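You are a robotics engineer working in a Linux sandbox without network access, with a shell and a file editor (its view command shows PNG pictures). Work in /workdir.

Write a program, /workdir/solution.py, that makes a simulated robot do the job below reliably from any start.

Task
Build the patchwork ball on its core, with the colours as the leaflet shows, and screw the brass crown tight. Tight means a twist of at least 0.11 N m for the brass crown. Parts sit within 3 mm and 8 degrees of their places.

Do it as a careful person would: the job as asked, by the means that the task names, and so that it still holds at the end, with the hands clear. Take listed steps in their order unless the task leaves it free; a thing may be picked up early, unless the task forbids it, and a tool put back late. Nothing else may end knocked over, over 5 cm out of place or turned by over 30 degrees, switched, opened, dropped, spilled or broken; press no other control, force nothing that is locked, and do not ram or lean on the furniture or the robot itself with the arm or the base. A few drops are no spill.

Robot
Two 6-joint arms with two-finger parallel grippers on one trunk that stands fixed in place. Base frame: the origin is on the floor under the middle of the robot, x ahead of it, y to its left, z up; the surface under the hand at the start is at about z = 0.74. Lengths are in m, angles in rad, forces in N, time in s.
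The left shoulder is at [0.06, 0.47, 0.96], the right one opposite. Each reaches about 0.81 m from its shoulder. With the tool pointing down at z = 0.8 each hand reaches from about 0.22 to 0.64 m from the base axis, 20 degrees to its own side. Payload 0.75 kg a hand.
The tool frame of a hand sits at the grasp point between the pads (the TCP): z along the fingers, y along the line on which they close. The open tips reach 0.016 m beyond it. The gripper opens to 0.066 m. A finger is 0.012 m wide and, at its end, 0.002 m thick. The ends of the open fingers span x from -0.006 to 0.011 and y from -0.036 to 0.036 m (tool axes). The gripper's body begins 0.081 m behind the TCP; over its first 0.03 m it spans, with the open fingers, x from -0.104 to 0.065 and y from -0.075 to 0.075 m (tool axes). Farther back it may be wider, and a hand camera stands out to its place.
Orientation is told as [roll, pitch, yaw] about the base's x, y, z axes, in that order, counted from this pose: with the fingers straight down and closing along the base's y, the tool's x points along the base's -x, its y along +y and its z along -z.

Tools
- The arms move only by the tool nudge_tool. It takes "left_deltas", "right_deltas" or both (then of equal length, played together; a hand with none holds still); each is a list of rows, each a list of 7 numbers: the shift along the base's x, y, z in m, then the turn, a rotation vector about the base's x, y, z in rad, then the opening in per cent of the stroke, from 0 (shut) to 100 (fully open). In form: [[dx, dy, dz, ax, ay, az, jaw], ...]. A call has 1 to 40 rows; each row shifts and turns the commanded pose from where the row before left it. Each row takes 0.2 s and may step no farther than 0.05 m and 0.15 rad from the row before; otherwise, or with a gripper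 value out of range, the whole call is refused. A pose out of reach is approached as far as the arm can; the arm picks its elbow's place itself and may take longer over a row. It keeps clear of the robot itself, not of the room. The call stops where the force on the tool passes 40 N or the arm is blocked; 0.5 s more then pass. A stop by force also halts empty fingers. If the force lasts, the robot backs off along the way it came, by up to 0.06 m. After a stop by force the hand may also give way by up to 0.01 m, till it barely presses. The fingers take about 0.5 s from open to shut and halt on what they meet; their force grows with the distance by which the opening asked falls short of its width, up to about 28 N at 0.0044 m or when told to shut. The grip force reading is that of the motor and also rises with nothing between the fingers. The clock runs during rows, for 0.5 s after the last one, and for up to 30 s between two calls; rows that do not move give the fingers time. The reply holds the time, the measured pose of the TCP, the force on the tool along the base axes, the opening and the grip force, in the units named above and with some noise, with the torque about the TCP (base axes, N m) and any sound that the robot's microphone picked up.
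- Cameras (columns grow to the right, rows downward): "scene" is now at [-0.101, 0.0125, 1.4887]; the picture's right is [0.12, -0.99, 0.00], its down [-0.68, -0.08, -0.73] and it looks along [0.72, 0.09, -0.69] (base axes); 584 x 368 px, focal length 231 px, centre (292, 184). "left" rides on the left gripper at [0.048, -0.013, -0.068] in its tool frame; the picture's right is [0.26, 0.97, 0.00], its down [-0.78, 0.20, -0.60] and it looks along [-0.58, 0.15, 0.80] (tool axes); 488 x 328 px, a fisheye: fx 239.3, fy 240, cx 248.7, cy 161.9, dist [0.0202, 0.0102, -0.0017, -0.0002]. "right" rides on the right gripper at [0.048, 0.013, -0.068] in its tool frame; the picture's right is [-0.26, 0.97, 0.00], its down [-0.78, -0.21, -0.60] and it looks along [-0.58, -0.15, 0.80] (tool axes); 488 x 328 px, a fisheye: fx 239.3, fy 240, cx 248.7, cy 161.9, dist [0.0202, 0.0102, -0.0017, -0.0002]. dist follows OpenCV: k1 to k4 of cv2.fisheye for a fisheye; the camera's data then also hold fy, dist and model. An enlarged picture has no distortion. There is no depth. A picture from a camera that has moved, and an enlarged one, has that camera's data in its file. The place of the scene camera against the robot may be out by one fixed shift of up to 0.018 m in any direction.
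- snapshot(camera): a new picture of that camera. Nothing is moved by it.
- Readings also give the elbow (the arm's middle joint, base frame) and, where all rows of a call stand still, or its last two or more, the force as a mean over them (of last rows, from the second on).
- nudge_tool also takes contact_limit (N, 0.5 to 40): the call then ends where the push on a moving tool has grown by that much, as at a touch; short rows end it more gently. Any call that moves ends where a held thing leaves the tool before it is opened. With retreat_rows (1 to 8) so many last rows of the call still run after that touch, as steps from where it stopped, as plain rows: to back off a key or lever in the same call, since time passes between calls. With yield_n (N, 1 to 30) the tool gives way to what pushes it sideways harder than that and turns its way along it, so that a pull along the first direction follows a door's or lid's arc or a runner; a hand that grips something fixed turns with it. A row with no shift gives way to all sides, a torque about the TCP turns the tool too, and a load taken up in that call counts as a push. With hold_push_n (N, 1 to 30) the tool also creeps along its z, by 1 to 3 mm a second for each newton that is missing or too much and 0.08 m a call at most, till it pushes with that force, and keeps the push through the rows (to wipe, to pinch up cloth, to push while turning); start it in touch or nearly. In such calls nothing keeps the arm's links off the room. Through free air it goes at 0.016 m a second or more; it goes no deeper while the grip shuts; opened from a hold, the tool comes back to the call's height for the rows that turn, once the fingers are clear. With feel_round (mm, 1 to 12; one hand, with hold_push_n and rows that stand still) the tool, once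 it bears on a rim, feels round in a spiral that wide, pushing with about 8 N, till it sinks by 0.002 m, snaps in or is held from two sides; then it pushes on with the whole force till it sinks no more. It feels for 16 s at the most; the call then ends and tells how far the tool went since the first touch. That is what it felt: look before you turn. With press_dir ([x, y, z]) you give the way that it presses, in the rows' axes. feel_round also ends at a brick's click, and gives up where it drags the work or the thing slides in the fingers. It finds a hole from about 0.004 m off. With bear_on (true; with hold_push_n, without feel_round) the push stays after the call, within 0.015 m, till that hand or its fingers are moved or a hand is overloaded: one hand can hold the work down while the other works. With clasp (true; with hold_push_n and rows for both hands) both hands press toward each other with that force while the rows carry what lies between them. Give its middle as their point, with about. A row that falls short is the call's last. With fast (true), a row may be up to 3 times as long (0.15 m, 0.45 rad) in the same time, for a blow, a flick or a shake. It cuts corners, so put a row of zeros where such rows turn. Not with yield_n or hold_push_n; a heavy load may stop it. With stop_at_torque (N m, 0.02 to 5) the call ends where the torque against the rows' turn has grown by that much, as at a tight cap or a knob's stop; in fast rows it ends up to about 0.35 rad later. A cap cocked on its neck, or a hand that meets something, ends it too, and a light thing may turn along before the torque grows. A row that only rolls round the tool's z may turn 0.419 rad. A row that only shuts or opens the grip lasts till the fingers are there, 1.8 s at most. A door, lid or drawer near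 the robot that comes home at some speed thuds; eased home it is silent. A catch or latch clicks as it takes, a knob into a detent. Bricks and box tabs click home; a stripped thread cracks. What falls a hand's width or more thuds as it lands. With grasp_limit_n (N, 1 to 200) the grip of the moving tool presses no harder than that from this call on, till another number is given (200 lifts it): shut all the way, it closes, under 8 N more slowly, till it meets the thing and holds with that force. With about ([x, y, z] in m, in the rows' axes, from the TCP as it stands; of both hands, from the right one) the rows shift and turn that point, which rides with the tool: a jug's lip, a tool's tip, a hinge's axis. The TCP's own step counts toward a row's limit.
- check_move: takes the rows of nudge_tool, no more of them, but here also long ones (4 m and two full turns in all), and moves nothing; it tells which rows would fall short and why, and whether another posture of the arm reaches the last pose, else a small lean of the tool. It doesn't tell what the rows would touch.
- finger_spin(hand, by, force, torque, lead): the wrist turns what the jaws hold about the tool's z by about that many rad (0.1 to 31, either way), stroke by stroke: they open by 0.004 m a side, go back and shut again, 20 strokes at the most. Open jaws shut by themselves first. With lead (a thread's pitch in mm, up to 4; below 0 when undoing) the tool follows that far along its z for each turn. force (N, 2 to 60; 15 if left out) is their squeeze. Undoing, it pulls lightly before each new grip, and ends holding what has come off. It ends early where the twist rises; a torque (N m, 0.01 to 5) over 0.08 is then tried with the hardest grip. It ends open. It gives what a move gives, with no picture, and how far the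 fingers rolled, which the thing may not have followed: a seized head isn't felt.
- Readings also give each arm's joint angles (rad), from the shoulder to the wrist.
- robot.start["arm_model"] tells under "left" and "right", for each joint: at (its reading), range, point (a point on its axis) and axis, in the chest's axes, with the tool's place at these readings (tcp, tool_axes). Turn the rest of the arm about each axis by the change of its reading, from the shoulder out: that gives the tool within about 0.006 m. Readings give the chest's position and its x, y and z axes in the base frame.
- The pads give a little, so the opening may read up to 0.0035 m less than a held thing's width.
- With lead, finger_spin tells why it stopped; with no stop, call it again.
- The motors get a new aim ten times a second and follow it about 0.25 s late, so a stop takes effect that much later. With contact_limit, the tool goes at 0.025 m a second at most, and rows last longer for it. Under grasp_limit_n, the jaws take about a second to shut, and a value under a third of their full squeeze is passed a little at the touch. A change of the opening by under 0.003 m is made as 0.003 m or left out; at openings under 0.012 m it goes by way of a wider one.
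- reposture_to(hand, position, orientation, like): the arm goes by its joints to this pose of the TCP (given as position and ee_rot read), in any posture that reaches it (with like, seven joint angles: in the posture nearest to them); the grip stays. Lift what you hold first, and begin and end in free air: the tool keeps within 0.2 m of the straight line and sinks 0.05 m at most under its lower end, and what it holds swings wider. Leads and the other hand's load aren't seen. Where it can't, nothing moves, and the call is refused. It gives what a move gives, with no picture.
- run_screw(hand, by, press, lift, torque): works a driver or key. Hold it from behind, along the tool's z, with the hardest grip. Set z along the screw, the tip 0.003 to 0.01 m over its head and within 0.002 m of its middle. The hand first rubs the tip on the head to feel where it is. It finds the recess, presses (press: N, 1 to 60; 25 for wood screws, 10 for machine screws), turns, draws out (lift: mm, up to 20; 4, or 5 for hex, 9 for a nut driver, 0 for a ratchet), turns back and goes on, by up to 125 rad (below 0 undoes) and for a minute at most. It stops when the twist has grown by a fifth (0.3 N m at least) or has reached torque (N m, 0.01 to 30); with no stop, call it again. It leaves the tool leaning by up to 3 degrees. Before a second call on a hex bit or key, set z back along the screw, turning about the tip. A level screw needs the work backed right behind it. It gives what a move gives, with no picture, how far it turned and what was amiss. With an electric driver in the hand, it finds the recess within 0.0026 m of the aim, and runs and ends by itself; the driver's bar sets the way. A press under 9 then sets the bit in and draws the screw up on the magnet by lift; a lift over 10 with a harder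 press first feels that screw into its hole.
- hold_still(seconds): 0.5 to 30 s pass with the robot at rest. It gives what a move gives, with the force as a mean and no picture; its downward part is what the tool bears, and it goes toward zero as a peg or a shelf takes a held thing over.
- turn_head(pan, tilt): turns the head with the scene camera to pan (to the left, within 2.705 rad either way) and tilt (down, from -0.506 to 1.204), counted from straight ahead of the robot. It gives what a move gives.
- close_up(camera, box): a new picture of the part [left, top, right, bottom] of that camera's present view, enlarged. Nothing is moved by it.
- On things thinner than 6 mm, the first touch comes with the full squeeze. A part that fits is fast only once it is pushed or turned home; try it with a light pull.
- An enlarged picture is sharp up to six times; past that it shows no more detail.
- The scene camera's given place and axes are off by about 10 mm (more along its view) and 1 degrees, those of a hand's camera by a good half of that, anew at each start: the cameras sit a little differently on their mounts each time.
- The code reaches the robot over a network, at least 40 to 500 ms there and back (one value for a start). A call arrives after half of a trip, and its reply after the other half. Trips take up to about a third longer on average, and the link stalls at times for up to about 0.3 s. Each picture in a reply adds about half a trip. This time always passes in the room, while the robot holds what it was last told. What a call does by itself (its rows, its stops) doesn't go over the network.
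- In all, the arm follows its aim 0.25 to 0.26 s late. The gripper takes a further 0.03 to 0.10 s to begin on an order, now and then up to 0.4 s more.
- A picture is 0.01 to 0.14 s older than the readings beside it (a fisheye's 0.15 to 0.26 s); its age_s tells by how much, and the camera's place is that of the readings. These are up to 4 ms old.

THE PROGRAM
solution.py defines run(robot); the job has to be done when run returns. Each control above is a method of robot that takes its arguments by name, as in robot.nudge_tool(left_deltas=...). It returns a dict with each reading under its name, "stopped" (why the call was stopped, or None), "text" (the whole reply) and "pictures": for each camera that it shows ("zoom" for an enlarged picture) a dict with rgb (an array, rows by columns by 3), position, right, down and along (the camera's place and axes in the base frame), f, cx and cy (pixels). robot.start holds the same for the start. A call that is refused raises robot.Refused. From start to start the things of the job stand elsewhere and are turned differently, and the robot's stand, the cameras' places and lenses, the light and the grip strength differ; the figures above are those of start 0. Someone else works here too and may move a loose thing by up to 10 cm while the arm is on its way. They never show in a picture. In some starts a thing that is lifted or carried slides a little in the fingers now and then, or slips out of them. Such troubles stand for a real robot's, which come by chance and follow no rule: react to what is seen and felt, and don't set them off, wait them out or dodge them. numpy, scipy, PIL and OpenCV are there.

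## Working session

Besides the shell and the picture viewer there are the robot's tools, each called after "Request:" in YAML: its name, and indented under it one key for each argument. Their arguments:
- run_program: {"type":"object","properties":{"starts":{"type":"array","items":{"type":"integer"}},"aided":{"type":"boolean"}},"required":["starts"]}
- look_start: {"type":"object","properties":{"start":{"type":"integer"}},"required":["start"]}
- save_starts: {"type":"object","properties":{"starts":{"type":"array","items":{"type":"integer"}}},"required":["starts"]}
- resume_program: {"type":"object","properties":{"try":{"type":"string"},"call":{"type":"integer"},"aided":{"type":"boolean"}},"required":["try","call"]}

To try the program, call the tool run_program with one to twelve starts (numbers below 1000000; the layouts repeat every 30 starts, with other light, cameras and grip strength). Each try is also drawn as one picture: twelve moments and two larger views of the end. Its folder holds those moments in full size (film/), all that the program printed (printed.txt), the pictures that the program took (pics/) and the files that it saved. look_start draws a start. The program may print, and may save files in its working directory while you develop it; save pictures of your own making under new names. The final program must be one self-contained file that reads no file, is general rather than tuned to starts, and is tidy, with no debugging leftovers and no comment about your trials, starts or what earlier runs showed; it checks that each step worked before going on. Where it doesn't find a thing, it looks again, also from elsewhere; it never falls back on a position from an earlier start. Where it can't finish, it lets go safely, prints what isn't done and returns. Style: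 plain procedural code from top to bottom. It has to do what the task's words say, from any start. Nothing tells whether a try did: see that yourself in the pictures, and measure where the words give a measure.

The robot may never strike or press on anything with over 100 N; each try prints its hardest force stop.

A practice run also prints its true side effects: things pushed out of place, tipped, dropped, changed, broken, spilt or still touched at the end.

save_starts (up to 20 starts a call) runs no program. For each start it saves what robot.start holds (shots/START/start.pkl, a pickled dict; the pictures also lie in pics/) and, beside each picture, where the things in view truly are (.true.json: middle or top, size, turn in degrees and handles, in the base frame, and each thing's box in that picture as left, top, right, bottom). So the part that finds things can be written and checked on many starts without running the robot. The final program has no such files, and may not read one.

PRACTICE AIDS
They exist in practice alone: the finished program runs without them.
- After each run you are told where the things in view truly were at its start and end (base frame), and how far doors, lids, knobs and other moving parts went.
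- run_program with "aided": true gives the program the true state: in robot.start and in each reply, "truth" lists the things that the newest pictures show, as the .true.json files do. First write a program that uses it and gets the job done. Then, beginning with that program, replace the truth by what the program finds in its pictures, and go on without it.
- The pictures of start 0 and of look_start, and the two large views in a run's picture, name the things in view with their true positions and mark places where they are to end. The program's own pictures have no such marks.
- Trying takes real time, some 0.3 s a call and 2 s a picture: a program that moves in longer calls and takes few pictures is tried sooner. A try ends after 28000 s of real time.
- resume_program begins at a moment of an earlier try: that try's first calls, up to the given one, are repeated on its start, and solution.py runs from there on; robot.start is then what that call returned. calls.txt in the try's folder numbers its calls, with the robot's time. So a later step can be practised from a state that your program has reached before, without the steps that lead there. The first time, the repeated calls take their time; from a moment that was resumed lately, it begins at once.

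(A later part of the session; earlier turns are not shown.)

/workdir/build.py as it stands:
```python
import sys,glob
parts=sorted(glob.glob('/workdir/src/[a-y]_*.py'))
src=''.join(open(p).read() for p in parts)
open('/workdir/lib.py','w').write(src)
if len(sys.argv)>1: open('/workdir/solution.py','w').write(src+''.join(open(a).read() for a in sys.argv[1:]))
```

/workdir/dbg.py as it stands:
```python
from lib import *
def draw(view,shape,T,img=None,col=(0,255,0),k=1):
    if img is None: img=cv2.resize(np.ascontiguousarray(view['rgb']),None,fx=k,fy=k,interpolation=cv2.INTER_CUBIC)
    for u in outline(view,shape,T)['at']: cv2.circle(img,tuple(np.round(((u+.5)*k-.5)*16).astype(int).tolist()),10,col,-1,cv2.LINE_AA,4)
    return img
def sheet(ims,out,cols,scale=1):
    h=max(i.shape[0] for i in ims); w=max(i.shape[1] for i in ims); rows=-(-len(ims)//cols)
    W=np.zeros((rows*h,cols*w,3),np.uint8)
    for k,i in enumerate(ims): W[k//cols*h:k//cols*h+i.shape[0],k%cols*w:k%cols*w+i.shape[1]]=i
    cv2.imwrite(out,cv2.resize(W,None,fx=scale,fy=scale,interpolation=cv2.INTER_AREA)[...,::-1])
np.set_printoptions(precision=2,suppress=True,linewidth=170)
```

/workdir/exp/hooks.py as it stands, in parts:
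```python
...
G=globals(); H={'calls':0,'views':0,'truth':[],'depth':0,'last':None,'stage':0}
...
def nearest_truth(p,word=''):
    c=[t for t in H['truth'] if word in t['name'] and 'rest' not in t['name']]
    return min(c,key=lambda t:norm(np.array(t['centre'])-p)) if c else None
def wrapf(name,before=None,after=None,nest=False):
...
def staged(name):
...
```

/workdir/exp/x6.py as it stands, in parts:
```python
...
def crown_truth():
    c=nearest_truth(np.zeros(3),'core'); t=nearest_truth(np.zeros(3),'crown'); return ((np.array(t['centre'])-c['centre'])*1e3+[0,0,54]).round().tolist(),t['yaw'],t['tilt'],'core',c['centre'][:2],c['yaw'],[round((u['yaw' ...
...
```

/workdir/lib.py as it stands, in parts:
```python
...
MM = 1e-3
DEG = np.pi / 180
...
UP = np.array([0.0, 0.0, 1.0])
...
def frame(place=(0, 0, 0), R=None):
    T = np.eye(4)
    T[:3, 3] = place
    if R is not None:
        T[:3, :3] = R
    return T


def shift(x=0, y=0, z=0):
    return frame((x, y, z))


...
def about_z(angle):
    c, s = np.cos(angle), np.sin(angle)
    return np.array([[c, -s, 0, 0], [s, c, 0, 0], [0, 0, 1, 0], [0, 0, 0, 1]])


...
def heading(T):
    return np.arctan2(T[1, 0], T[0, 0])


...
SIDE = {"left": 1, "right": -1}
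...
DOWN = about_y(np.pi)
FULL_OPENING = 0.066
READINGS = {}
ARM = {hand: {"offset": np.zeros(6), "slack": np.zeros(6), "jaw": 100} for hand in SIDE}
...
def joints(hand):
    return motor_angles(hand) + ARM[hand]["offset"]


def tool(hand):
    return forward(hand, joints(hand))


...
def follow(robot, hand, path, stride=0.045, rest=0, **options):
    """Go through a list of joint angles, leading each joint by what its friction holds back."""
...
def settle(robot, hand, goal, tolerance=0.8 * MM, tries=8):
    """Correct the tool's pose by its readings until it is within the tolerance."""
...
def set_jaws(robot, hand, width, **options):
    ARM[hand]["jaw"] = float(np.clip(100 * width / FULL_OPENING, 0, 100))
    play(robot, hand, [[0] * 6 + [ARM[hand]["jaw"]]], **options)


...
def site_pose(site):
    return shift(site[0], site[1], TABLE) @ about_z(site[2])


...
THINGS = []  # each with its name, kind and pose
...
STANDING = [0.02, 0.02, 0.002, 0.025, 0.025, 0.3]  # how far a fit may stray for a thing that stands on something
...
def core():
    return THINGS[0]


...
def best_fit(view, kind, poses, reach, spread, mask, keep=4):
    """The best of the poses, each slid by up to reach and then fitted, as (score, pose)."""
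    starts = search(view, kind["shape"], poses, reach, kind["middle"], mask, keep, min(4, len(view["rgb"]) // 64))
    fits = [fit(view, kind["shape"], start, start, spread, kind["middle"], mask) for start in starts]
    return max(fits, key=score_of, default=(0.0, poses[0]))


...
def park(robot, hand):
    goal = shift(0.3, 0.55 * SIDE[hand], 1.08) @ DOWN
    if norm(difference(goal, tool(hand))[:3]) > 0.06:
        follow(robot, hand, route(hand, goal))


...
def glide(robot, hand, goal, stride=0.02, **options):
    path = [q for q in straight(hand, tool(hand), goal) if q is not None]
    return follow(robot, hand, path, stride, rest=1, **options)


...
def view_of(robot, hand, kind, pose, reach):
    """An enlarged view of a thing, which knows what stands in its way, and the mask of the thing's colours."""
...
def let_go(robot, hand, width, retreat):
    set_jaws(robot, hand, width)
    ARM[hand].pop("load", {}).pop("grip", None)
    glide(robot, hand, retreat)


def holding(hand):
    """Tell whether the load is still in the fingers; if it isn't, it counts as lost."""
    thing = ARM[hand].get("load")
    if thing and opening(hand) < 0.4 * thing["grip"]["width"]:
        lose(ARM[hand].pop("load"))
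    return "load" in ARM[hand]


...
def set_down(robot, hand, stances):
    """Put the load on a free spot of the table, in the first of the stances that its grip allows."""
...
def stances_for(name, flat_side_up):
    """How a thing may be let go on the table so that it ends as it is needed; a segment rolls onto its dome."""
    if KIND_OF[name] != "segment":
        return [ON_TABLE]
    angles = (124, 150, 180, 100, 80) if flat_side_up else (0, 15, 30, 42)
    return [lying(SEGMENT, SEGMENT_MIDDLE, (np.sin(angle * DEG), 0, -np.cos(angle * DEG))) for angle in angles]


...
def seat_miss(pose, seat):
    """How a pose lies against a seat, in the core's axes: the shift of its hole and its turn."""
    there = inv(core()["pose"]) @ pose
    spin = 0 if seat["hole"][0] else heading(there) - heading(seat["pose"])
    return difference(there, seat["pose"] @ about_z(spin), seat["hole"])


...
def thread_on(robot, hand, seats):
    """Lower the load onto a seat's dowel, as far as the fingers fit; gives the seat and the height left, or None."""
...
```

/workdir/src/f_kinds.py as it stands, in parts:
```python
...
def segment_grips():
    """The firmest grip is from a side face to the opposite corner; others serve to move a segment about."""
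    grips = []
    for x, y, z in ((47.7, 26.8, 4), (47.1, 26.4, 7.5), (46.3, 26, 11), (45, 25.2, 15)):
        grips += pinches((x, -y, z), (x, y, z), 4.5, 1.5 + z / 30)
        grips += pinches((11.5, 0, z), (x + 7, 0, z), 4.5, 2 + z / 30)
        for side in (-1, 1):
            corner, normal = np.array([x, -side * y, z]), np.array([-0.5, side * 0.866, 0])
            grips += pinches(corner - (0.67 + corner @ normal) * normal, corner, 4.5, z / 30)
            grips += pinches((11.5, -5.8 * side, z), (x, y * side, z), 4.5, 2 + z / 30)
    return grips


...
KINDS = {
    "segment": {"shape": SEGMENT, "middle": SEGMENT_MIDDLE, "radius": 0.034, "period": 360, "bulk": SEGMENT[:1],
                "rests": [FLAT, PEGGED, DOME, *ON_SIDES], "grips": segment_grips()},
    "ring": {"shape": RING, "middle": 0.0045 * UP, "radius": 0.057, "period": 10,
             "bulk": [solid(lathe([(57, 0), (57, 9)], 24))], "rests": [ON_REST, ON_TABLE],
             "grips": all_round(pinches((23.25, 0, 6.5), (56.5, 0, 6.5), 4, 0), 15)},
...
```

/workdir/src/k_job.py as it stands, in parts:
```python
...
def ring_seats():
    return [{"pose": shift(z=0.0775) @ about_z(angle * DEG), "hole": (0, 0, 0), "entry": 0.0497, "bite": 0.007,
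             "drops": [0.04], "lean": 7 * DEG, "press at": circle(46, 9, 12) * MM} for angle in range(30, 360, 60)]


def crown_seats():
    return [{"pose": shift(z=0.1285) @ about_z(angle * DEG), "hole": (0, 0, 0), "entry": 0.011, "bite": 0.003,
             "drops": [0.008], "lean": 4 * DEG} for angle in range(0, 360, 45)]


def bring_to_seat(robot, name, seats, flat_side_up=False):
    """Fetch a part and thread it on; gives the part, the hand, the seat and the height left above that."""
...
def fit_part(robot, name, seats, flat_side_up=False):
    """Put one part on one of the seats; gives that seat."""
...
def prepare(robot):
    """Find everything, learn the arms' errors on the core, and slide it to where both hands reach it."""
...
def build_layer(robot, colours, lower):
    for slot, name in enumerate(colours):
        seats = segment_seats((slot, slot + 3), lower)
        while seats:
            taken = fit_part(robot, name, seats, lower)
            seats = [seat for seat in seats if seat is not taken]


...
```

```bash
cd /workdir && cat src/j_handling.py src/k_job.py
```

```text
# ---------------------------------------------------------------- handling things

def take_hold(robot, hand, thing, grip):
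    """Look at a thing from close by, go in and shut the fingers on it."""
    planned = thing["pose"] @ grip["pose"]
    ARM[hand]["jaw"] = 100 * min(1, (grip["width"] + SPARE_OPENING) / FULL_OPENING)
    travel(robot, hand, planned @ shift(z=-STANDOFF))
    if not look_at(robot, hand, thing):
        return False
    goal = thing["pose"] @ grip["pose"]
    miss = difference(goal, planned)
    if norm(miss[:3]) > 0.015 or norm(miss[3:]) > 12 * DEG or reach_cost(hand, goal, grip["width"], obstacles(thing)) == np.inf:
        return False
    glide(robot, hand, goal @ shift(z=-0.04))
    glide(robot, hand, shift(z=0.002) @ goal, 0.012)
    settle(robot, hand, goal, 1.2 * MM, 3)
    set_jaws(robot, hand, 0)
    if abs(opening(hand) - grip["width"]) > 0.012:
        let_go(robot, hand, FULL_OPENING, tool(hand) @ shift(z=-STANDOFF))
        thing["doubt"] = 0.025
        return False
    return True


def let_go(robot, hand, width, retreat):
    set_jaws(robot, hand, width)
    ARM[hand].pop("load", {}).pop("grip", None)
    glide(robot, hand, retreat)


def holding(hand):
    """Tell whether the load is still in the fingers; if it isn't, it counts as lost."""
    thing = ARM[hand].get("load")
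    if thing and opening(hand) < 0.4 * thing["grip"]["width"]:
        lose(ARM[hand].pop("load"))
    return "load" in ARM[hand]


def pick_up(robot, thing, hand, grip):
    if not take_hold(robot, hand, thing, grip):
        return False
    thing.update(grip=dict(grip, pose=inv(thing["pose"]) @ tool(hand)), pose=None)
    ARM[hand]["load"] = thing
    glide(robot, hand, shift(z=0.04) @ tool(hand), 0.01)
    if holding(hand):
        look_in_hand(robot, hand)
    return holding(hand)


def set_down(robot, hand, stances):
    """Put the load on a free spot of the table, in the first of the stances that its grip allows."""
    thing = ARM[hand]["load"]
    spots, solids = free_spots(hand, thing), obstacles()
    _, pose = way_to_table(hand, thing["grip"], spots, stances, solids)
    if pose is None:
        goal = shift(*spots[0]) @ DOWN
        lowest = apply(goal @ inv(thing["grip"]["pose"]), corners_of(thing["kind"]["bulk"]))[:, 2].min()
        pose = shift(z=TABLE + 0.002 - min(lowest, -0.016)) @ goal @ inv(thing["grip"]["pose"])
    goal = pose @ thing["grip"]["pose"]
    travel(robot, hand, shift(z=0.03) @ goal)
    if holding(hand):
        glide(robot, hand, goal, 0.008)
        settle(robot, hand, goal, 1.5 * MM, 1)
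    if holding(hand):
        pose = held_pose(hand)
        let_go(robot, hand, opening(hand) + SPARE_OPENING, tool(hand) @ shift(z=-STANDOFF))
        thing.update(pose=pose, doubt=0.02)
        look_at(robot, hand, thing)


def stances_for(name, flat_side_up):
    """How a thing may be let go on the table so that it ends as it is needed; a segment rolls onto its dome."""
    if KIND_OF[name] != "segment":
        return [ON_TABLE]
    angles = (124, 150, 180, 100, 80) if flat_side_up else (0, 15, 30, 42)
    return [lying(SEGMENT, SEGMENT_MIDDLE, (np.sin(angle * DEG), 0, -np.cos(angle * DEG))) for angle in angles]


def move_aside(robot, things, flat_side_up=False):
    """Bring one of the things to a handy spot; tell whether there was a way to try."""
    for thing in things:
        stances = stances_for(thing["name"], flat_side_up)
        plan = plan_moving([thing], stances)
        if plan:
            if pick_up(robot, *plan):
                set_down(robot, plan[1], stances)
            return True
    return False


def pull_core(robot, hand, grip, end):
    """Slide the heavy core over the table, easing some of its weight."""
    if not take_hold(robot, hand, core(), grip):
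        return
    held = inv(tool(hand)) @ core()["pose"]
    goal = shift(*end - core()["pose"][:2, 3]) @ tool(hand)
    step = difference(goal, tool(hand))[:3]
    aim = frame(0.012 * step / norm(step) + 0.008 * UP) @ goal
    glide(robot, hand, shift(z=0.008) @ tool(hand))
    glide(robot, hand, shift(z=-0.008) @ aim, 0.008)
    lag = difference(aim, tool(hand))[:3]
    glide(robot, hand, frame(-0.8 * lag) @ tool(hand), 0.008)
    pose = tool(hand) @ held
    core().update(pose=site_pose([*pose[:2, 3], heading(pose)]), doubt=0.015)
    let_go(robot, hand, FULL_OPENING, tool(hand) @ shift(z=-STANDOFF))
    look_at(robot, hand, core())


def bring_core_near(robot):
    """Clear a way and slide the core to where both hands can work on it."""
    for _ in range(30):
        find_all(robot, [core()])
        way = SCENE["core's way"] = plan_core_way()
        loose = [(min(norm(way - middle(thing)[:2], axis=1).min(), norm(way[-1] - middle(thing)[:2]) - 0.02)
                  - thing["kind"]["radius"], thing) for thing in THINGS[1:] if thing["pose"] is not None and not fixed(thing)]
        loose = sorted(loose, key=score_of)
        if move_aside(robot, [thing for room, thing in loose if room < 0.072]):
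            continue
        if norm(way[-1] - way[0]) < 0.012:
            break
        plan = plan_slide(way)
        if plan:
            pull_core(robot, *plan)
        elif not move_aside(robot, [thing for room, thing in loose if room < 0.13]):
            break
    SCENE["core's way"] = []


def fixed(thing):
    """Tell whether a thing still sits on its peg or rest."""
    return apply(thing["pose"], corners_of(thing["kind"]["bulk"]))[:, 2].min() > TABLE + 0.007


def find_all(robot, things):
    if any(thing["pose"] is None for thing in things):
        survey(robot)
    lost = [thing["name"] for thing in things if thing["pose"] is None]
    if lost:
        raise RuntimeError(f"the {lost[0]} part can't be found")


def over_seat(hand, seat, height):
    grip = ARM[hand]["load"]["grip"]
    return shift(z=height) @ core()["pose"] @ seat_pose(seat, grip) @ grip["pose"]


def seat_miss(pose, seat):
    """How a pose lies against a seat, in the core's axes: the shift of its hole and its turn."""
    there = inv(core()["pose"]) @ pose
    spin = 0 if seat["hole"][0] else heading(there) - heading(seat["pose"])
    return difference(there, seat["pose"] @ about_z(spin), seat["hole"])


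def check_core(robot, hand, near):
    """Measure the core from beside a pose, where the load hides the least of it."""
    points, solids = hand_points(FULL_OPENING), obstacles()
    options = []
    for x, y in [(x, y) for x in (-0.08, -0.04, 0, 0.04, 0.08) for y in (-0.06, 0, 0.06)]:
        T = near @ shift(x, y)
        T = shift(z=max(0, near[2, 3] - T[2, 3])) @ T
        if strain(hand, T) < np.inf and clearance(T, points, solids) > 0.005:
            view = {"eye": T @ ARM[hand]["mount"], "f": 240, "centre": np.array([200, 190]), "rgb": np.zeros((380, 400)),
                    "screens": [(finger_shapes(opening(hand)), T),
                                (ARM[hand]["load"]["kind"]["shape"], T @ inv(ARM[hand]["load"]["grip"]["pose"]))]}
            options.append((len(outline(view, core()["kind"]["shape"], core()["pose"])["at"]) * (1 - np.hypot(x, y)), T))
    travel(robot, hand, max(options, key=score_of, default=(0, near))[1])
    if not holding(hand):
        return False
    kind, pose = core()["kind"], core()["pose"]
    view, _ = view_of(robot, hand, kind, pose, 0.01)
    score, pose = best_fit(view, kind, [pose], 0.008, [0.005, 0.005, 0.001, 0.002, 0.002, 0.01], None, 2)
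    if score > 0.33:
        core()["pose"] = site_pose([*pose[:2, 3], heading(pose)])
    return score > 0.33


def stir(robot, hand, pivot, step, radius):
    """Shift a point of the tool a little while the wrist makes it circle, so that a hole slips over its dowel."""
    start = tool(hand)
    lever = apply(start, pivot) - apply(start, -0.1998 * UP)
    poses = [start]
    for k in range(1, 13):
        aside = step * [1, 1, 0] + radius * min(1, (12 - k) / 2) * about_z(abs(k - 6) * 72 * DEG)[:3, 0]
        poses.append(displaced(start, np.r_[aside + UP * step[2] * k / 12, np.cross(lever, aside) / (lever @ lever)], pivot))
    poses.append(poses[-1])
    return play(robot, hand, [difference(b, a).tolist() + [ARM[hand]["jaw"]] for a, b in zip(poses, poses[1:])])


def stir_down(robot, hand, goal, pivot, stride, radius):
    """Stir the tool down to a pose, stride by stride, until it is there or something holds it up."""
    asked = np.inf
    for _ in range(14):
        miss = difference(tool(hand), goal, pivot)[:3]
        asked = min(asked, miss[2])
        lag, step = miss[2] - asked, -np.r_[0.6 * miss[:2], min(stride, miss[2])]
        if miss[2] < 0.0015 or lag > 0.008 or not stir(robot, hand, pivot, step, radius + 0.2 * lag):
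            return
        asked += step[2]


def thread_on(robot, hand, seats):
    """Lower the load onto a seat's dowel, as far as the fingers fit; gives the seat and the height left, or None."""
    thing = ARM[hand]["load"]
    for aim in np.array([(0, 0), (0, 0), (1.5, 0), (-1, 1.5), (-1, -1.5)]) * MM:
        _, seat, drop = way_to_seat(hand, thing["grip"], seats, obstacles())
        if seat is None or not check_core(robot, hand, over_seat(hand, seat, seat["entry"] + 0.03)):
            return None
        travel(robot, hand, over_seat(hand, seat, seat["entry"] + 0.02))
        if not holding(hand) or not look_in_hand(robot, hand):
            return None
        _, seat, drop = way_to_seat(hand, thing["grip"], [seat], obstacles())
        if seat is None:
            continue
        mouth = apply(inv(thing["grip"]["pose"]), seat["hole"])
        glide(robot, hand, over_seat(hand, seat, seat["entry"] + 0.006), 0.006)
        stir_down(robot, hand, shift(*aim) @ over_seat(hand, seat, seat["entry"] - seat["bite"]), mouth, 0.003, 0.003)
        if not holding(hand):
            return seat, seat["entry"]
        seen = look_in_hand(robot, hand)
        miss = seat_miss(held_pose(hand), seat)
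        if seen and miss[2] < seat["entry"] - 0.5 * seat["bite"] and norm(miss[:2]) < 0.004:
            if norm(miss[3:]) > 2 * DEG:
                glide(robot, hand, over_seat(hand, seat, miss[2] - 0.003), 0.006)
            stir_down(robot, hand, over_seat(hand, seat, drop), mouth, 0.014, 0.0015)
            return seat, seat_miss(held_pose(hand), seat)[2]
        glide(robot, hand, shift(z=0.025) @ tool(hand), 0.008)
        if not holding(hand):
            return seat, seat["entry"]
    return None


def press_down(robot, seat, pose):
    """Push a part that hangs above its seat down with the shut fingertips."""
    height, solids, ways = seat_miss(pose, seat)[2], obstacles(), []
    spot = max(np.array(seat["press at"]), key=lambda point: apply(pose, point)[2])
    spot = apply(core()["pose"] @ seat["pose"], spot)
    for hand in SIDE:
        for spin in np.arange(0, 360, 15) * DEG:
            for tilt in np.array([0, -12, 12]) * DEG:
                T = frame(spot) @ about_z(spin) @ about_y(tilt) @ DOWN @ shift(-0.0025, 0, -0.016)
                room = clearance(shift(z=0.005) @ T, hand_points(0), solids)
                cost = strain(hand, T) + strain(hand, shift(z=height + 0.015) @ T) + abs(tilt) - 100 * min(room, 0)
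                ways.append((cost, hand, T))
    cost, hand, T = min(ways, key=score_of)
    if cost < np.inf:
        ARM[hand]["jaw"] = 0
        travel(robot, hand, shift(z=height + 0.015) @ T)
        stir_down(robot, hand, shift(z=0.004) @ T, 0.016 * UP, 0.008, 0.002)
        glide(robot, hand, shift(z=height + 0.03) @ T)
        set_jaws(robot, hand, FULL_OPENING)


# ---------------------------------------------------------------- the job

# A seat's pose is told in the core's frame, and its hole (the mouth) and the points to press at in the part's own.
# entry: how high over the seat the mouth meets the dowel's tip; bite: how much lower it surely is on the dowel;
# drops: the heights at which the part may be let go; lean: how far the hand may lean

def segment_seats(slots, lower):
    if lower:
        seat = {"pose": shift(z=0.0775) @ about_x(np.pi), "hole": (0.01965, 0, 0.042), "entry": 0.0917,
                "drops": np.arange(68, 3, -4) * MM, "press at": [(0.044, 0, 0)]}
    else:
        seat = {"pose": shift(z=0.0865), "hole": (0.01965, 0, 0), "entry": 0.0407,
                "drops": np.arange(36, 3, -2) * MM, "press at": [(0.021, 0, 0.042)]}
    return [dict(seat, pose=about_z(slot * 60 * DEG) @ seat["pose"], bite=0.007, lean=55 * DEG) for slot in slots]


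def ring_seats():
    return [{"pose": shift(z=0.0775) @ about_z(angle * DEG), "hole": (0, 0, 0), "entry": 0.0497, "bite": 0.007,
             "drops": [0.04], "lean": 7 * DEG, "press at": circle(46, 9, 12) * MM} for angle in range(30, 360, 60)]


def crown_seats():
    return [{"pose": shift(z=0.1285) @ about_z(angle * DEG), "hole": (0, 0, 0), "entry": 0.011, "bite": 0.003,
             "drops": [0.008], "lean": 4 * DEG} for angle in range(0, 360, 45)]


def bring_to_seat(robot, name, seats, flat_side_up=False):
    """Fetch a part and thread it on; gives the part, the hand, the seat and the height left above that."""
    for _ in range(14):
        things = [thing for thing in THINGS if thing["name"] == name]
        find_all(robot, things)
        if KIND_OF[name] == "segment":
            things.sort(key=lambda thing: thing["pose"][2, 2], reverse=not flat_side_up)
            things = things[:len(seats)]
        plan = plan_fitting(things, seats)
        if plan is None:
            things.sort(key=lambda thing: min(norm(middle(thing) - shoulder(hand)) for hand in SIDE))
            if not move_aside(robot, things, flat_side_up):
                raise RuntimeError(f"the {name} part is out of reach")
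        elif pick_up(robot, *plan):
            thing, hand, _ = plan
            threaded = thread_on(robot, hand, seats)
            if threaded:
                return thing, hand, *threaded
            if holding(hand):
                set_down(robot, hand, stances_for(name, flat_side_up))
    raise RuntimeError(f"the {name} part wouldn't go on")


def add_to_ball(thing, pose):
    THINGS[:] = [other for other in THINGS if other is not thing]
    kind, place = core()["kind"], inv(core()["pose"]) @ pose
    core()["kind"] = dict(kind, shape=kind["shape"] + moved(thing["kind"]["shape"], place),
                          bulk=kind["bulk"] + moved(thing["kind"]["bulk"], place))


def inspect_seat(robot, hand, kind, seat, drop):
    """The pose of a part that has been let go over its seat, or None if it isn't there."""
    seated = core()["pose"] @ seat["pose"]
    view, _ = view_of(robot, hand, kind, shift(z=drop / 2) @ seated, 0.008 + drop / 2)
    fits = []
    for height in np.linspace(0, drop, int(drop / 0.006) + 2):
        pose = shift(z=height) @ seated
        mask = colour_mask(view, kind["shape"], pose, kind["middle"], 0.005)
        for angle in (0, -7, 7):
            start = displaced(pose, [0, 0, 0, 0, 0, angle * DEG], seat["hole"])
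            fits.append(fit(view, kind["shape"], start, start, [0.001, 0.001, 0.003, 0.04, 0.04, 0.1], seat["hole"], mask))
    score, pose = max(fits, key=score_of)
    return pose if score > 0.4 else None


def fit_part(robot, name, seats, flat_side_up=False):
    """Put one part on one of the seats; gives that seat."""
    for _ in range(4):
        thing, hand, seat, drop = bring_to_seat(robot, name, seats, flat_side_up)
        lookout = shift(z=max(0.045, 0.065 - drop)) @ tool(hand)
        let_go(robot, hand, opening(hand) + RELEASE_OPENING, lookout)
        for _ in range(4):
            pose = inspect_seat(robot, hand, thing["kind"], seat, drop)
            if pose is None:
                break
            miss = seat_miss(pose, seat)
            if miss[2] < 0.009:
                add_to_ball(thing, displaced(core()["pose"] @ seat["pose"], miss * [0, 0, 0, 0, 0, 1], seat["hole"]))
                return seat
            press_down(robot, seat, pose)
            travel(robot, hand, lookout)
        else:
            raise RuntimeError(f"the {name} part hangs above its seat")
    raise RuntimeError(f"the {name} part wouldn't stay on")


def screw_crown(robot):
    _, hand, seat, drop = bring_to_seat(robot, "crown", crown_seats())
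    for _ in range(4):
        reply = robot.finger_spin(hand=hand, by=31, force=15, torque=0.15, lead=1)
        READINGS.update(reply)
        print(reply["text"][-600:])


def note_fixtures():
    """The peg board, the ring's rest, the robot's own plate, and the leaflet behind the farthest thing."""
    known = [thing for thing in THINGS if thing["pose"] is not None]
    pegs = [apply(thing["pose"], (0.01965, 0, 0))[:2] for thing in known if thing["pose"][2, 2] < -0.9]
    if pegs:
        centre, sides, angle = cv2.minAreaRect(np.float32(pegs))
        x, y = np.array(sides) / 2 / MM + 41
        FIXTURES.extend(moved([block((-x, x), (-y, y), (0, 13))], shift(*centre, TABLE) @ about_z(angle * DEG)))
    for peg in pegs:
        FIXTURES.extend(moved([block((-5, 5), (-5, 5), (0, 35))], shift(*peg, TABLE)))
    for thing in known:
        if thing["name"] == "ring":
            FIXTURES.extend(moved([solid(lathe([(59, 0), (59, 22)], 16))], shift(*middle(thing)[:2], TABLE)))
    farthest = max(middle(thing)[0] + thing["kind"]["radius"] for thing in known)
    FIXTURES.extend(moved([block((0, 50), (-700, 700), (0, 260))], shift(farthest + 0.012, 0, TABLE)))
    FIXTURES.extend(moved([block((-200, 165), (-700, 700), (0, 95))], shift(z=TABLE)))


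def prepare(robot):
    """Find everything, learn the arms' errors on the core, and slide it to where both hands reach it."""
    for name in ["core", "ring", "crown"] + 4 * ["red", "blue", "cream"]:
        THINGS.append({"name": name, "kind": KINDS[KIND_OF[name]], "pose": None})
    SCENE["picture"] = robot.start["pictures"]["scene"]
    for hand in SIDE:
        learn_mount(robot, hand)
    find_all(robot, [core()])
    new_site()
    for hand in SIDE:
        if not study_core(robot, hand, [(0, 0), (70, 15), (130, -15), (-60, -15), (-120, 15)]):
            raise RuntimeError("the core can't be made out")
    measured(core(), core()["pose"])
    for hand in ("right", "left"):
        holders = [thing for thing in THINGS[1:] if thing["pose"] is not None and fixed(thing)]
        thing = min(holders, key=lambda thing: SIDE[hand] * -middle(thing)[1])
        travel(robot, hand, facing(hand, middle(thing), 0, 0, 0.09))
        look_at(robot, hand, thing)
    note_fixtures()
    bring_core_near(robot)
    new_site()
    for hand in ("right", "left"):
        study_core(robot, hand, [(0, 0), (110, -10), (-110, 10)])


def build_layer(robot, colours, lower):
    for slot, name in enumerate(colours):
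        seats = segment_seats((slot, slot + 3), lower)
        while seats:
            taken = fit_part(robot, name, seats, lower)
            seats = [seat for seat in seats if seat is not taken]


def run(robot):
    READINGS.update(robot.start)
    prepare(robot)
    build_layer(robot, ("red", "blue", "cream"), True)
    fit_part(robot, "ring", ring_seats())
    build_layer(robot, ("blue", "cream", "red"), False)
    screw_crown(robot)
```

```bash
cd /workdir && cat exp/hooks.py exp/x6.py mock.py show.py st.py; ls runs | tail -20
```

```text
# ======== development hooks
import pickle,os,time,traceback
np.set_printoptions(precision=1,suppress=True,linewidth=200)
G=globals(); H={'calls':0,'views':0,'truth':[],'depth':0,'last':None,'stage':0}
class Proxy:
    def __init__(s,r): s.r=r; s.start=r.start; s.Refused=r.Refused
    def __getattr__(s,n):
        def call(**k):
            rep=getattr(s.r,n)(**k); H['calls']+=1
            if 'truth' in rep: watch(rep['truth'])
            odd=[(a,b) for a,b in rep.items() if b and (a=='stopped' or 'sound' in a or 'heard' in a or 'reach' in a or 'short' in a)]
            if odd: P('!!',n,str(odd)[:260])
            return rep
        return call
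def P(*a): print('%4d %4.0f'%(H['calls'],READINGS.get('time',0)),' '*H['depth'],*a,flush=True)
def watch(tr):
    old=H['truth']; H['truth']=tr
    if len(old)==len(tr):
        for a,b in zip(old,tr):
            d=norm(np.subtract(a['centre'],b['centre']))
            near=min(norm(tool(h)[:3,3]-b['centre']) for h in SIDE)
            if a['name']==b['name'] and d>.0035 and near>.075 and max(a['centre'][2],b['centre'][2])<(.82 if 'core' in a['name'] else .78): P('~~ moved',a['name'],a['centre'],b['centre'],b['yaw'],b['tilt'],'hand %.2f'%near)
def nearest_truth(p,word=''):
    c=[t for t in H['truth'] if word in t['name'] and 'rest' not in t['name']]
    return min(c,key=lambda t:norm(np.array(t['centre'])-p)) if c else None
def wrapf(name,before=None,after=None,nest=False):
    f=G[name]
    def g(*a,**k):
        if before: before(*a,**k)
        H['depth']+=nest
        try: r=f(*a,**k)
        finally: H['depth']-=nest
        if after: after(r,*a,**k)
        return r
    G[name]=g
def keepview(tag,view,shape,T,guess,score):
    os.makedirs('log',exist_ok=True); i=H['views']; H['views']+=1
    slim=lambda sh:[{k:(v.astype(np.float32) if isinstance(v,np.ndarray) else v) for k,v in p.items()} for p in sh]
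    nm=lambda sh:next((n for n in('SEGMENT','RING','CROWN','CORE') if sh is G[n]),None) or (('BALL',list(H.get('ball',[]))) if len(sh)>10 else slim(sh))
    v={a:b for a,b in view.items() if a in('rgb','f','eye','centre')}; v['screens']=[(nm(s),p) for s,p in view['screens']]
    pickle.dump((tag,v,dict(shape=nm(shape),T=T,guess=guess,score=score)),open('log/%d.pkl'%i,'wb')); return i
def after_best(r,view,kind,poses,*a,**k):
    if H.get('quiet'): return
    d=difference(r[1],poses[0] if len(poses)<10 else poses[len(poses)//2],kind['middle'])
    tag=traceback.extract_stack()[-3].name
    if tag=='look_in_hand': R=tool(H['hand'])[:3,:3]; d=np.r_[d[:3]@R,d[3:]@R]
    P('#%d'%keepview(tag,view,kind['shape'],r[1],poses[0],r[0]),tag,'n%d'%len(poses),'%.2f'%r[0],d[:3]*1e3,d[3:]/DEG)
wrapf('best_fit',after=after_best)
wrapf('close_view',before=lambda r,h,*a:H.update(hand=h),after=lambda v,*a:H.update(view=v))
def before_find(view,ground): H['quiet']=1; H['miss']=missing(); pickle.dump(({a:b for a,b in view.items() if a in('rgb','f','eye','centre')},H['truth']),open('survey%d.pkl'%H['calls'],'wb'))
def after_find(r,*a):
    H['quiet']=0; P('found',[(t['name'],(middle(t)[:2]*1e3).astype(int).tolist()) if t['pose'] is not None else (t['name'],'MISSING') for t in H['miss']] if len(H['miss'])<5 else 'missing %s'%[t['name'] for t in missing()])
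wrapf('find_missing',before_find,after_find)
wrapf('learn_mount',after=lambda r,*a:P('mount %.2f'%r))
wrapf('study_core',after=lambda r,robot,h,*a:P('calib',h,r,ARM[h]['offset']/DEG,SITES[-1]*[1e3,1e3,1/DEG],(nearest_truth(np.zeros(3),'core') or {}).get('centre')))
def gripinfo(thing,h,g):
    T=thing['pose']@g['pose']; return '%s %s at %s lean %.0f cost %.1f q %s'%(thing['name'],h,middle(thing)*1e3,lean(T)/DEG,g['cost'],inverse(h,T))
wrapf('take_hold',lambda r,h,t,g:P('TAKE',gripinfo(t,h,g)),lambda ok,r,h,t,g:P('grip',ok,'w %.1f/%.1f'%(opening(h)*1e3,g['width']*1e3)),True)
wrapf('settle',lambda r,h,goal,*a:H.update(c0=H['calls'],m0=difference(goal,tool(h))),lambda ok,r,h,goal,*a:P('settle',H['m0'][:3]*1e3,H['calls']-H['c0'],difference(goal,tool(h))[:3]*1e3,'%.1f'%(norm(difference(goal,tool(h))[3:])/DEG)))
wrapf('set_down',lambda *a:P('SET DOWN'),None,True)
wrapf('pull_core',lambda r,h,g,end:P('PULL to',end*1e3),lambda *a:P('pulled',None if core()['pose'] is None else core()['pose'][:2,3]*1e3),True)
wrapf('thread_on',lambda *a:P('THREAD'),lambda r,*a:P('threaded',r and (round(heading(r[0]['pose'])/DEG),round(r[1]*1e3))),True)
def note(h,goal,pivot):
    m=difference(tool(h),goal,pivot)[:3]*1e3; H['trace'].append('%.1f,%.1f|%.0f(%.0f)'%(*m,READINGS[h+'_wrist_force'][2]))
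def before_down(r,h,goal,pivot,*a): H['trace']=[]; H['goal']=goal,pivot; note(h,goal,pivot)
wrapf('stir',after=lambda ok,r,h,*a:note(h,*H['goal']))
wrapf('stir_down',before_down,lambda *a:P('stirred',*H['trace']))
wrapf('press_down',lambda r,seat,pose:P('PRESS'),None,True)
def true_seat(p):
    c=nearest_truth(p,'core'); t=nearest_truth(p,H['part'])
    if not c: return ''
    d=(np.array(t['centre'])-c['centre'])*1e3
    return '| TRUE %s r %.0f az %.0f z %.0f yaw %.0f tilt %s'%(t['name'][:5],np.hypot(*d[:2]),(np.arctan2(d[1],d[0])/DEG-c['yaw']+30)%60-30,d[2]+70,(t['yaw']-c['yaw']+30)%60-30,t['tilt'])
def after_inspect(T,robot,h,kind,seat,*a):
    s=core()['pose']@seat['pose']; i=keepview('inspect',H['view'],kind['shape'],s if T is None else T,s,0)
    P('#%d INSPECT'%i,None if T is None else seat_miss(T,seat)*[1e3,1e3,1e3,1/DEG,1/DEG,1/DEG],true_seat(apply(s,kind['middle'])+[0,0,.015]))
wrapf('inspect_seat',after=after_inspect)
wrapf('add_to_ball',lambda t,T:H.setdefault('ball',[]).append((KIND_OF[t['name']].upper(),inv(core()['pose'])@T)))
def checkpoint():
    strip=lambda t:{k:v for k,v in t.items() if k!='kind'}
    pickle.dump((ARM,SIGHTINGS,SITES,[strip(t) for t in THINGS],FIXTURES,{k:v for k,v in SCENE.items()},H.get('ball',[]),H['stage'],H['calls'],H.get('taken',[])),open('state%d.pkl'%H['stage'],'wb')); P('CHECKPOINT',H['stage'])
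def restore(path):
    a,SIGHTINGS[:],SITES[:],th,FIXTURES[:],sc,ball,H['skip'],H['calls'],H['taken']=pickle.load(open(path,'rb'))
    for h in SIDE: ARM[h].update(a[h])
    SCENE.update(sc); THINGS[:]=[dict(t,kind=KINDS[KIND_OF[t['name']]]) for t in th]
    for h in SIDE:
        if 'load' in ARM[h]: ARM[h]['load']=next(t for t in THINGS if 'grip' in t)
    for n,T in ball:
        T[2,3]=.0865 if n=='SEGMENT' and T[2,2]>0 else .0775
        add_to_ball({'name':{'SEGMENT':'red'}.get(n,n.lower()),'kind':KINDS[n.lower()]},core()['pose']@T)
def staged(name):
    f=G[name]
    def g(*a,**k):
        H['stage']+=1; taken=H.setdefault('taken',[])
        if H['stage']<=H.get('skip',0):
            return next(s for s in a[2] if np.allclose(s['pose'],taken[H['stage']-1])) if name=='fit_part' else None
        if H['stage']>G.get('STOP',99): raise SystemExit
        H['part']=a[1] if len(a)>1 else ''; P('=====',name,a[1] if len(a)>1 else ''); r=f(*a,**k); taken.append(r['pose'] if isinstance(r,dict) else None); checkpoint(); return r
    G[name]=g
staged('prepare'); staged('fit_part')
real_run=run
def run(robot):
    READINGS.update(robot.start)
    if G.get('RESUME'): restore(RESUME)
    try: G.get('experiment',real_run)(Proxy(robot))
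    except SystemExit: pass
    except Exception: P('CRASH',*[l.strip().split('\n')[0][-40:] for l in traceback.format_tb(__import__('sys').exc_info()[2])[-3:]],traceback.format_exc().splitlines()[-1])
    P('END')
RESUME='/workdir/runs/028_start0/state15.pkl'
def crown_truth():
    c=nearest_truth(np.zeros(3),'core'); t=nearest_truth(np.zeros(3),'crown'); return ((np.array(t['centre'])-c['centre'])*1e3+[0,0,54]).round().tolist(),t['yaw'],t['tilt'],'core',c['centre'][:2],c['yaw'],[round((u['yaw']-c['yaw']+30)%60-30) for u in H['truth'] if 'ball segment' in u['name'] and u['centre'][2]>.83]
def roll(robot,h,angle,rate,sink=0,**o):
    n=int(np.ceil(abs(angle)/rate)); R=Rotation.from_euler("xyz", READINGS[h + "_ee_rot"]).as_matrix()@DOWN[:3,:3]; q=joints(h); z=commanded(h,q,ARM[h]['slack'])[:3,2]
    q0=q[5]; ok=play(robot,h,[np.r_[0,0,-sink/n,z*angle/n].tolist()+[ARM[h]['jaw']]]*n+[[0]*6+[ARM[h]['jaw']]]*2,**o); return ok,joints(h)[5]-q0
def experiment(robot):
    h='left'; ARM[h]['jaw']=0; roll(robot,h,.1,.1); P(nearest_truth(np.zeros(3),'crown')); q0=joints(h)[5]
    for a in [1.0,1.0,.3]+[.1]*4+[.05]*16:
        roll(robot,h,a,.2); t=crown_truth(); P('q %.3f'%(joints(h)[5]-q0),'crown',t[1],'core',t[4],t[5],'Tz',READINGS[h+'_torque'][2],'w %.1f'%(opening(h)*1e3))
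        if t[5]<3: break
    set_jaws(robot,h,.05); P(nearest_truth(np.zeros(3),'crown'),READINGS[h+'_torque'])
# kinematic dry run of the planner on the true layouts
import sys,time,lib; from lib import *; from truth import things
np.set_printoptions(precision=2,suppress=True,linewidth=170)
def pose_of(t):
    k=t['name'].split()[-1]; c=np.array(t['centre'])
    if k=='segment':
        T=frame(c)@about_z(t['yaw']*DEG); return t['name'].split()[0],(T@about_x(np.pi) if t['tilt']>90 else T)@shift(-.0333,0,-.021)
    if k=='ring': return k,frame([*c[:2],.764])
    if k=='crown': return k,frame([*c[:2],.74])
    if k=='stand': return 'core',frame([*c[:2],.74])@about_z(t['yaw']*DEG)
LOG=[]
def pick_up(robot,thing,hand,grip):
    T=thing['pose']@grip['pose']; LOG.append('%s%s%d%s'%(thing['name'][:3],hand[0].upper(),lean(T)/DEG,'*'*(grip['cost']>1)))
    thing.update(grip=grip,pose=None); ARM[hand]['load']=thing; return True
def set_down(robot,hand,stances):
    thing=ARM[hand].pop('load'); _,pose=way_to_table(hand,thing['grip'],free_spots(hand,thing),stances,obstacles()); del thing['grip']
    if stances[0][2,2]<0: pose=shift(*apply(pose,SEGMENT_MIDDLE)[:2])@about_z(np.arctan2(pose[1,1],pose[0,1])-np.pi/2-(np.arctan2(DOME[1,1],DOME[0,1])-np.pi/2))@DOME
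    elif thing['kind'] is KINDS['segment']: pose=shift(*apply(pose,SEGMENT_MIDDLE)[:2])@about_z(np.arctan2(pose[1,1],pose[0,1])-np.pi/2)@FLAT
    else: pose=shift(z=-.001)@pose
    thing['pose']=pose; LOG[-1]='('+LOG[-1]+')'
def pull_core(robot,hand,grip,end):
    LOG.append('pull%s%d>%d,%d'%(hand[0].upper(),lean(core()['pose']@grip['pose'])/DEG,*end*100)); core()['pose']=shift(*end-core()['pose'][:2,3])@core()['pose']
def thread_on(robot,hand,seats):
    c,seat,drop=way_to_seat(hand,ARM[hand]['load']['grip'],seats,obstacles()); LOG[-1]+='/%d'%round(drop*1e3); return seat,drop
def fit_part(robot,name,seats,up=False):
    hand,seat,drop=lib.bring_to_seat(robot,name,seats,up); thing=ARM[hand].pop('load'); add_to_ball(thing,core()['pose']@seat['pose']); return seat
for f in (pick_up,set_down,pull_core,thread_on,fit_part): setattr(lib,f.__name__,f)
def setup(s):
    THINGS.clear(); FIXTURES.clear(); LOG.clear(); SCENE["core's way"]=[]
    for t in things(s):
        p=pose_of(t)
        if p: THINGS.append(dict(name=p[0],kind=KINDS[KIND_OF[p[0]]],pose=p[1],doubt=.01))
    THINGS.sort(key=lambda t:t['name']!='core'); ys=[t['pose'][1,3] for t in THINGS]
    SCENE['table']=((MAP[...,1]>min(min(ys)-.1,-.5))&(MAP[...,1]<max(ys)+.1)&(MAP[...,0]>.17)).astype(np.uint8); note_fixtures()
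if __name__=='__main__':
  for s in eval(sys.argv[1]):
    setup(s); t0=time.time()
    try:
        bring_core_near(None); LOG.append('|'); build_layer(None,("red","blue","cream"),True); fit_part(None,'ring',ring_seats()); build_layer(None,("blue","cream","red"),False); fit_part(None,'crown',crown_seats())
    except RuntimeError as e: LOG.append('FAIL '+str(e))
    print(s,'%.0fs'%(time.time()-t0),*LOG,flush=True)
from dbg import *; import pickle,sys,glob,lib
def shp(s):
    if isinstance(s,str): return getattr(lib,s)
    if isinstance(s,tuple): return CORE+[p for n,T in s[1] for p in moved(getattr(lib,n),T)]
    return s
def load(run,i):
    t,v,k=pickle.load(open(glob.glob(f'runs/{run}*')[0]+f'/log/{i}.pkl','rb'))
    w=as_view(dict(rgb=v['rgb'],f=v['f'],cx=v['centre'][0]+.5,cy=v['centre'][1]+.5),v['eye'],[(shp(s),p) for s,p in v['screens']]); k['shape']=shp(k['shape']); return t,w,k
if __name__=='__main__':
    ims=[]
    for i in eval(sys.argv[2]):
        t,v,k=load(sys.argv[1],i); im=draw(v,k['shape'],k['T']) if len(sys.argv)<6 else v['rgb'].copy(); cv2.putText(im,f'{i} {t} {k["score"]:.2f}',(4,20),0,.7,(255,255,0),2); ims.append(im)
    sheet(ims,'pics/a.png',int(sys.argv[3]),float(sys.argv[4]))
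import pickle,lib; from lib import *
np.set_printoptions(precision=1,suppress=True,linewidth=200)
def restore(path):
    a,SIGHTINGS[:],SITES[:],th,FIXTURES[:],sc,ball,*_=pickle.load(open(path,'rb'))
    for h in SIDE: ARM[h].update(a[h])
    SCENE.update(sc); THINGS[:]=[dict(t,kind=KINDS[KIND_OF[t['name']]]) for t in th]
    for n,T in ball: add_to_ball({'name':{'SEGMENT':'red'}.get(n,n.lower()),'kind':KINDS[n.lower()]},core()['pose']@T)
    return ball
017_start7
017_start9
018_start29
019_start0
019_start29
020_start29
021_start29
022_start29
023_start29
024_start29
025_start29
026_start0
026_start13
026_start29
027_start0
028_start0
029_start0
030_start0
031_start0
032_start0
```

View /workdir/start0/pics/000_scene.png

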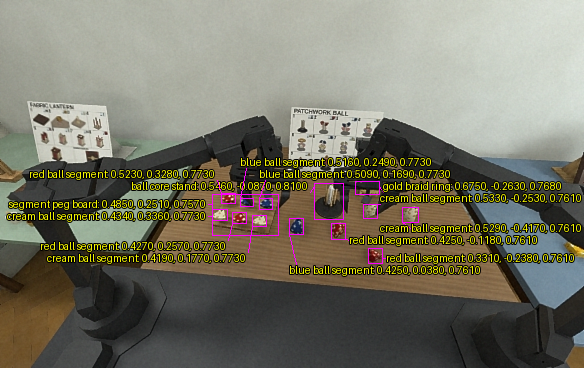

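```bash
cd /workdir && python3 - <<'E'
import re
p='src/k_job.py'; s=open(p).read()
s=s.replace('''shift(z=0.1285) @ about_z(angle * DEG), "hole": (0, 0, 0), "entry": 0.011, "bite": 0.003,
             "drops": [0.008], "lean": 4 * DEG}''','''shift(z=0.13) @ about_z(angle * DEG), "hole": (0, 0, 0), "entry": 0.0095, "bite": 0.004,
             "drops": [0.005], "lean": 4 * DEG}''')
s=s.replace('np.arange(36, 3, -2)','np.arange(37, 3, -2)')
a=s.index('def screw_crown'); b=s.index('def note_fixtures')
s=s[:a]+'''def roll_wrist(robot, hand, angle, **options):
    """Turn the last joint alone to that angle; tell whether it got there."""
    return follow(robot, hand, [np.r_[joints(hand)[:5], angle]], rest=2, **options)


def regrip_crown(robot, hand, seat):
    """Open, turn the wrist back and centre it on the crown; gives the crown's height over its seat, or None."""
    let_go(robot, hand, FULL_OPENING, shift(z=0.012) @ tool(hand))
    roll_wrist(robot, hand, -STROKE)
    kind, guess = KINDS["crown"], shift(z=0.003) @ core()["pose"] @ seat["pose"]
    view, mask = view_of(robot, hand, kind, guess, 0.012)
    score, pose = best_fit(view, kind, [guess @ about_z(angle * DEG) for angle in (0, 10, 20)], 0.012, STANDING, mask)
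    if score < 0.3:
        return None
    core()["pose"] = site_pose([*pose[:2, 3], heading(core()["pose"])])
    goal = frame(guess[:3, 3] * UP + [*pose[:2, 3], 0.03]) @ about_z(heading(tool(hand) @ DOWN)) @ DOWN
    glide(robot, hand, goal, 0.006)
    settle(robot, hand, goal, 1.2 * MM, 3)
    return seat_miss(pose, seat)[2]


def tighten(robot, hand):
    """Turn on in small steps, bearing down so that the core stays put; tell whether the twist grew enough."""
    def twist(sink):
        glide(robot, hand, shift(z=-sink) @ tool(hand) @ about_z(0.07))
        return READINGS[hand + "_torque"][2]

    friction = np.mean([twist(0) for _ in range(4)])
    set_jaws(robot, hand, 0)
    twists = [0, 0]
    while len(twists) < 20 and np.mean(twists[-3:]) < TIGHT:
        twists.append(twist(0.0006) - friction)
    glide(robot, hand, shift(z=0.0006 * len(twists)) @ tool(hand))
    return np.mean(twists[-3:]) >= TIGHT


def screw_crown(robot):
    """Set the crown on the screw, turn it back to find the thread, and run it down stroke by stroke."""
    _, hand, seat, _ = bring_to_seat(robot, "crown", crown_seats())
    roll_wrist(robot, hand, -STROKE)
    for _ in range(16):
        free = roll_wrist(robot, hand, STROKE, stop_at_torque=0.1)
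        height = regrip_crown(robot, hand, seat)
        if height is None:
            raise RuntimeError("the crown is no longer on the screw")
        if free:
            set_jaws(robot, hand, 0)
        elif tighten(robot, hand):
            let_go(robot, hand, FULL_OPENING, shift(z=0.05) @ tool(hand))
            return
    raise RuntimeError("the crown wouldn't come tight")


'''+s[b:]
s=s.replace('''# A seat's pose is told''','''STROKE = 2.6  # how far the wrist turns to either side while it screws
TIGHT = 0.15  # the twist to reach, with a margin for the readings' noise


# A seat's pose is told''')
a=s.index('def run(robot)')
s=s[:a]+'''def withdraw(robot):
    """Put down what is still held, and take both hands away."""
    for hand in SIDE:
        if holding(hand):
            set_down(robot, hand, stances_for(ARM[hand]["load"]["name"], False))
    for hand in SIDE:
        park(robot, hand)


def run(robot):
    READINGS.update(robot.start)
    try:
        prepare(robot)
        build_layer(robot, ("red", "blue", "cream"), True)
        fit_part(robot, "ring", ring_seats())
        build_layer(robot, ("blue", "cream", "red"), False)
        screw_crown(robot)
        print("The ball is built and its crown is tight.")
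    except (RuntimeError, robot.Refused) as trouble:
        print(f"Stopped: {trouble}. Not yet fitted: {', '.join(thing['name'] for thing in THINGS[1:])}.")
    withdraw(robot)
'''
open(p,'w').write(s)
p='src/f_kinds.py'; s=open(p).read()
s=s.replace('((47.7, 26.8, 4), (47.1, 26.4, 7.5), (46.3, 26, 11), (45, 25.2, 15))','((47.7, 26.8, 4), (47.1, 26.4, 8), (46, 25.8, 12), (44.6, 25, 16))')
open(p,'w').write(s)
p='exp/hooks.py'; s=open(p).read()
s=s.replace('''def P(*a): print('%4d %4.0f'%(H['calls'],READINGS.get('time',0)),' '*H['depth'],*a,flush=True)''','''LOGF=open('log.txt','w')
def P(*a): print('%4d %4.0f'%(H['calls'],READINGS.get('time',0)),' '*H['depth'],*a,flush=True,file=LOGF)''')
s=s.replace("def checkpoint():",'''def crown_truth():
    c=nearest_truth(np.zeros(3),'core'); t=nearest_truth(np.zeros(3),'crown')
    return (((np.array(t['centre'])-c['centre'])*1e3+[0,0,54]).round().tolist(),t['yaw'],t['tilt'],'core',c['centre'][:2],c['yaw']) if c and t else ''
wrapf('roll_wrist',after=lambda ok,r,h,a,**k:a>0 and P('stroke',ok,'q5 %.2f'%joints(h)[5],'Tz',READINGS[h+'_torque'][2],READINGS[h+'_wrist_force'],crown_truth()))
wrapf('regrip_crown',after=lambda z,*a:P('regrip',z and round(z*1e3,1),core()['pose'][:2,3]*1e3))
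wrapf('glide',after=lambda ok,r,h,*a,**k:'tz' in H and H['tz'].append(READINGS[h+'_torque'][2]))
wrapf('tighten',lambda *a:H.update(tz=[]),lambda ok,*a:P('tighten',ok,H.pop('tz'),crown_truth()))
def final():
    c=nearest_truth(np.zeros(3),'core')
    if not c: return
    out=[]
    for t in H['truth']:
        if 'ball segment' in t['name']:
            d=(np.array(t['centre'])-c['centre'])*1e3; az=np.arctan2(d[1],d[0])/DEG-c['yaw']
            out.append((round((d[2]+70)/50),round(az/60)%6,t['name'][0]+('%+.0f'%((t['yaw']-c['yaw']+30)%60-30) if np.hypot(*d[:2])<40 else '(off)')+('' if min(abs(d[2]+70-56.5),abs(d[2]+70-107.5))<2 else 'z%.0f'%(d[2]+70))))
    P('FINAL',*[o[2] for o in sorted(out)],crown_truth(),'cpu %.0f'%time.process_time())
def checkpoint():''')
s=s.replace("    P('END')","    final(); P('END')")
s=s.replace("staged('prepare')","wrapf('withdraw',lambda *a:P('WITHDRAW',repr(__import__('sys').exc_info()[1])))\nstaged('prepare')")
open(p,'w').write(s)
E
cat > exp/x7.py <<'E'
RESUME='/workdir/runs/028_start0/state15.pkl'
def experiment(robot):
    h='left'; t=ARM[h]['load']; ARM[h]['jaw']=0
    glide(robot,h,shift(z=.03)@tool(h))
    G['bring_to_seat']=lambda r,n,seats:(t,h,*thread_on(r,h,seats))
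    screw_crown(robot); withdraw(robot)
E
python3 build.py exp/hooks.py exp/x7.py && python3 -c "import lib" && tail -22 runs/028_start0/printed.txt | cut -c1-200; sed -n '480,492p' runs/028_start0/calls.txt | cut -c1-150
```

```text
 463  953  TAKE crown left at [665.4  87.8 753. ] lean 44 cost 0.0 q [-0.5  1.1  0.8 -0.3  0.4  0.4]
 466  963   #15 look_at n3 0.56 [ 1.  -2.7  0.2] [ 0.5 -0.5 -0.7]
 466  963   #16 any_way_up n3 0.56 [ 0.8 -2.6 -0.6] [0.1 0.2 6. ]
 469  968   settle [-0.8  0.5 -2.2] 1 [-0.4  1.  -0.1] 0.3
 470  969  grip True w 26.7/27.0
 472  972  #17 look_in_hand n1 0.45 [ 1.  -0.9 -0.7] [-0.2  1.  -0.2]
 472  972  #18 look_in_hand n22 0.45 [ 0.2 -0.6 -4.4] [-0.5 -1.3 -0.5]
 472  972  SET DOWN
 475  985   settle [-0.8  0.8 -1.1] 0 [-0.8  0.8 -1.1] 0.5
 478  988   #19 look_at n3 0.62 [ 1.3 -0.7 -3.7] [-0.6  0.1 -1.1]
 478  988  TAKE crown left at [462.2 470.5 752.4] lean 1 cost 0.0 q [ 0.   0.5  1.9 -0.   0.7 -1.8]
 480  991   #20 look_at n3 0.56 [ 0.9  0.2 -0.6] [ 0.2  0.2 -0.3]
 480  991   #21 any_way_up n3 0.56 [ 0.9  0.2 -2.1] [-0.5 -0.2 -1.5]
 480  991  grip False w 42.6/27.0
 480  991  TAKE crown left at [463.1 470.7 751.9] lean 1 cost 0.0 q [ 0.   0.5  1.9 -0.   0.7  1.4]
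 482  997   #22 look_at n3 0.56 [-0.9 -0.3  0.3] [1.2 0.7 1.1]
 482  997   #23 any_way_up n3 0.56 [-0.9 -0.2 -1.7] [ 0.7  0.5 -1.6]
 486 1004   settle [ 0.5  1.8 -2.6] 2 [-0.3  0.1  0.2] 0.2
 487 1005  grip True w 26.7/27.0
 489 1008  #24 look_in_hand n1 0.59 [-0.1  1.  -0.7] [-0.3 -1.  -0.3]
 489 1008  CHECKPOINT 15
 489 1008  END
480 991.4 s close_up
481 997.3 s nudge_tool
482 997.5 s close_up
483 999.1 s nudge_tool
484 1000.8 s nudge_tool
485 1002.1 s nudge_tool
486 1003.6 s nudge_tool
487 1005.2 s nudge_tool
488 1007.5 s nudge_tool
489 1007.7 s close_up
```

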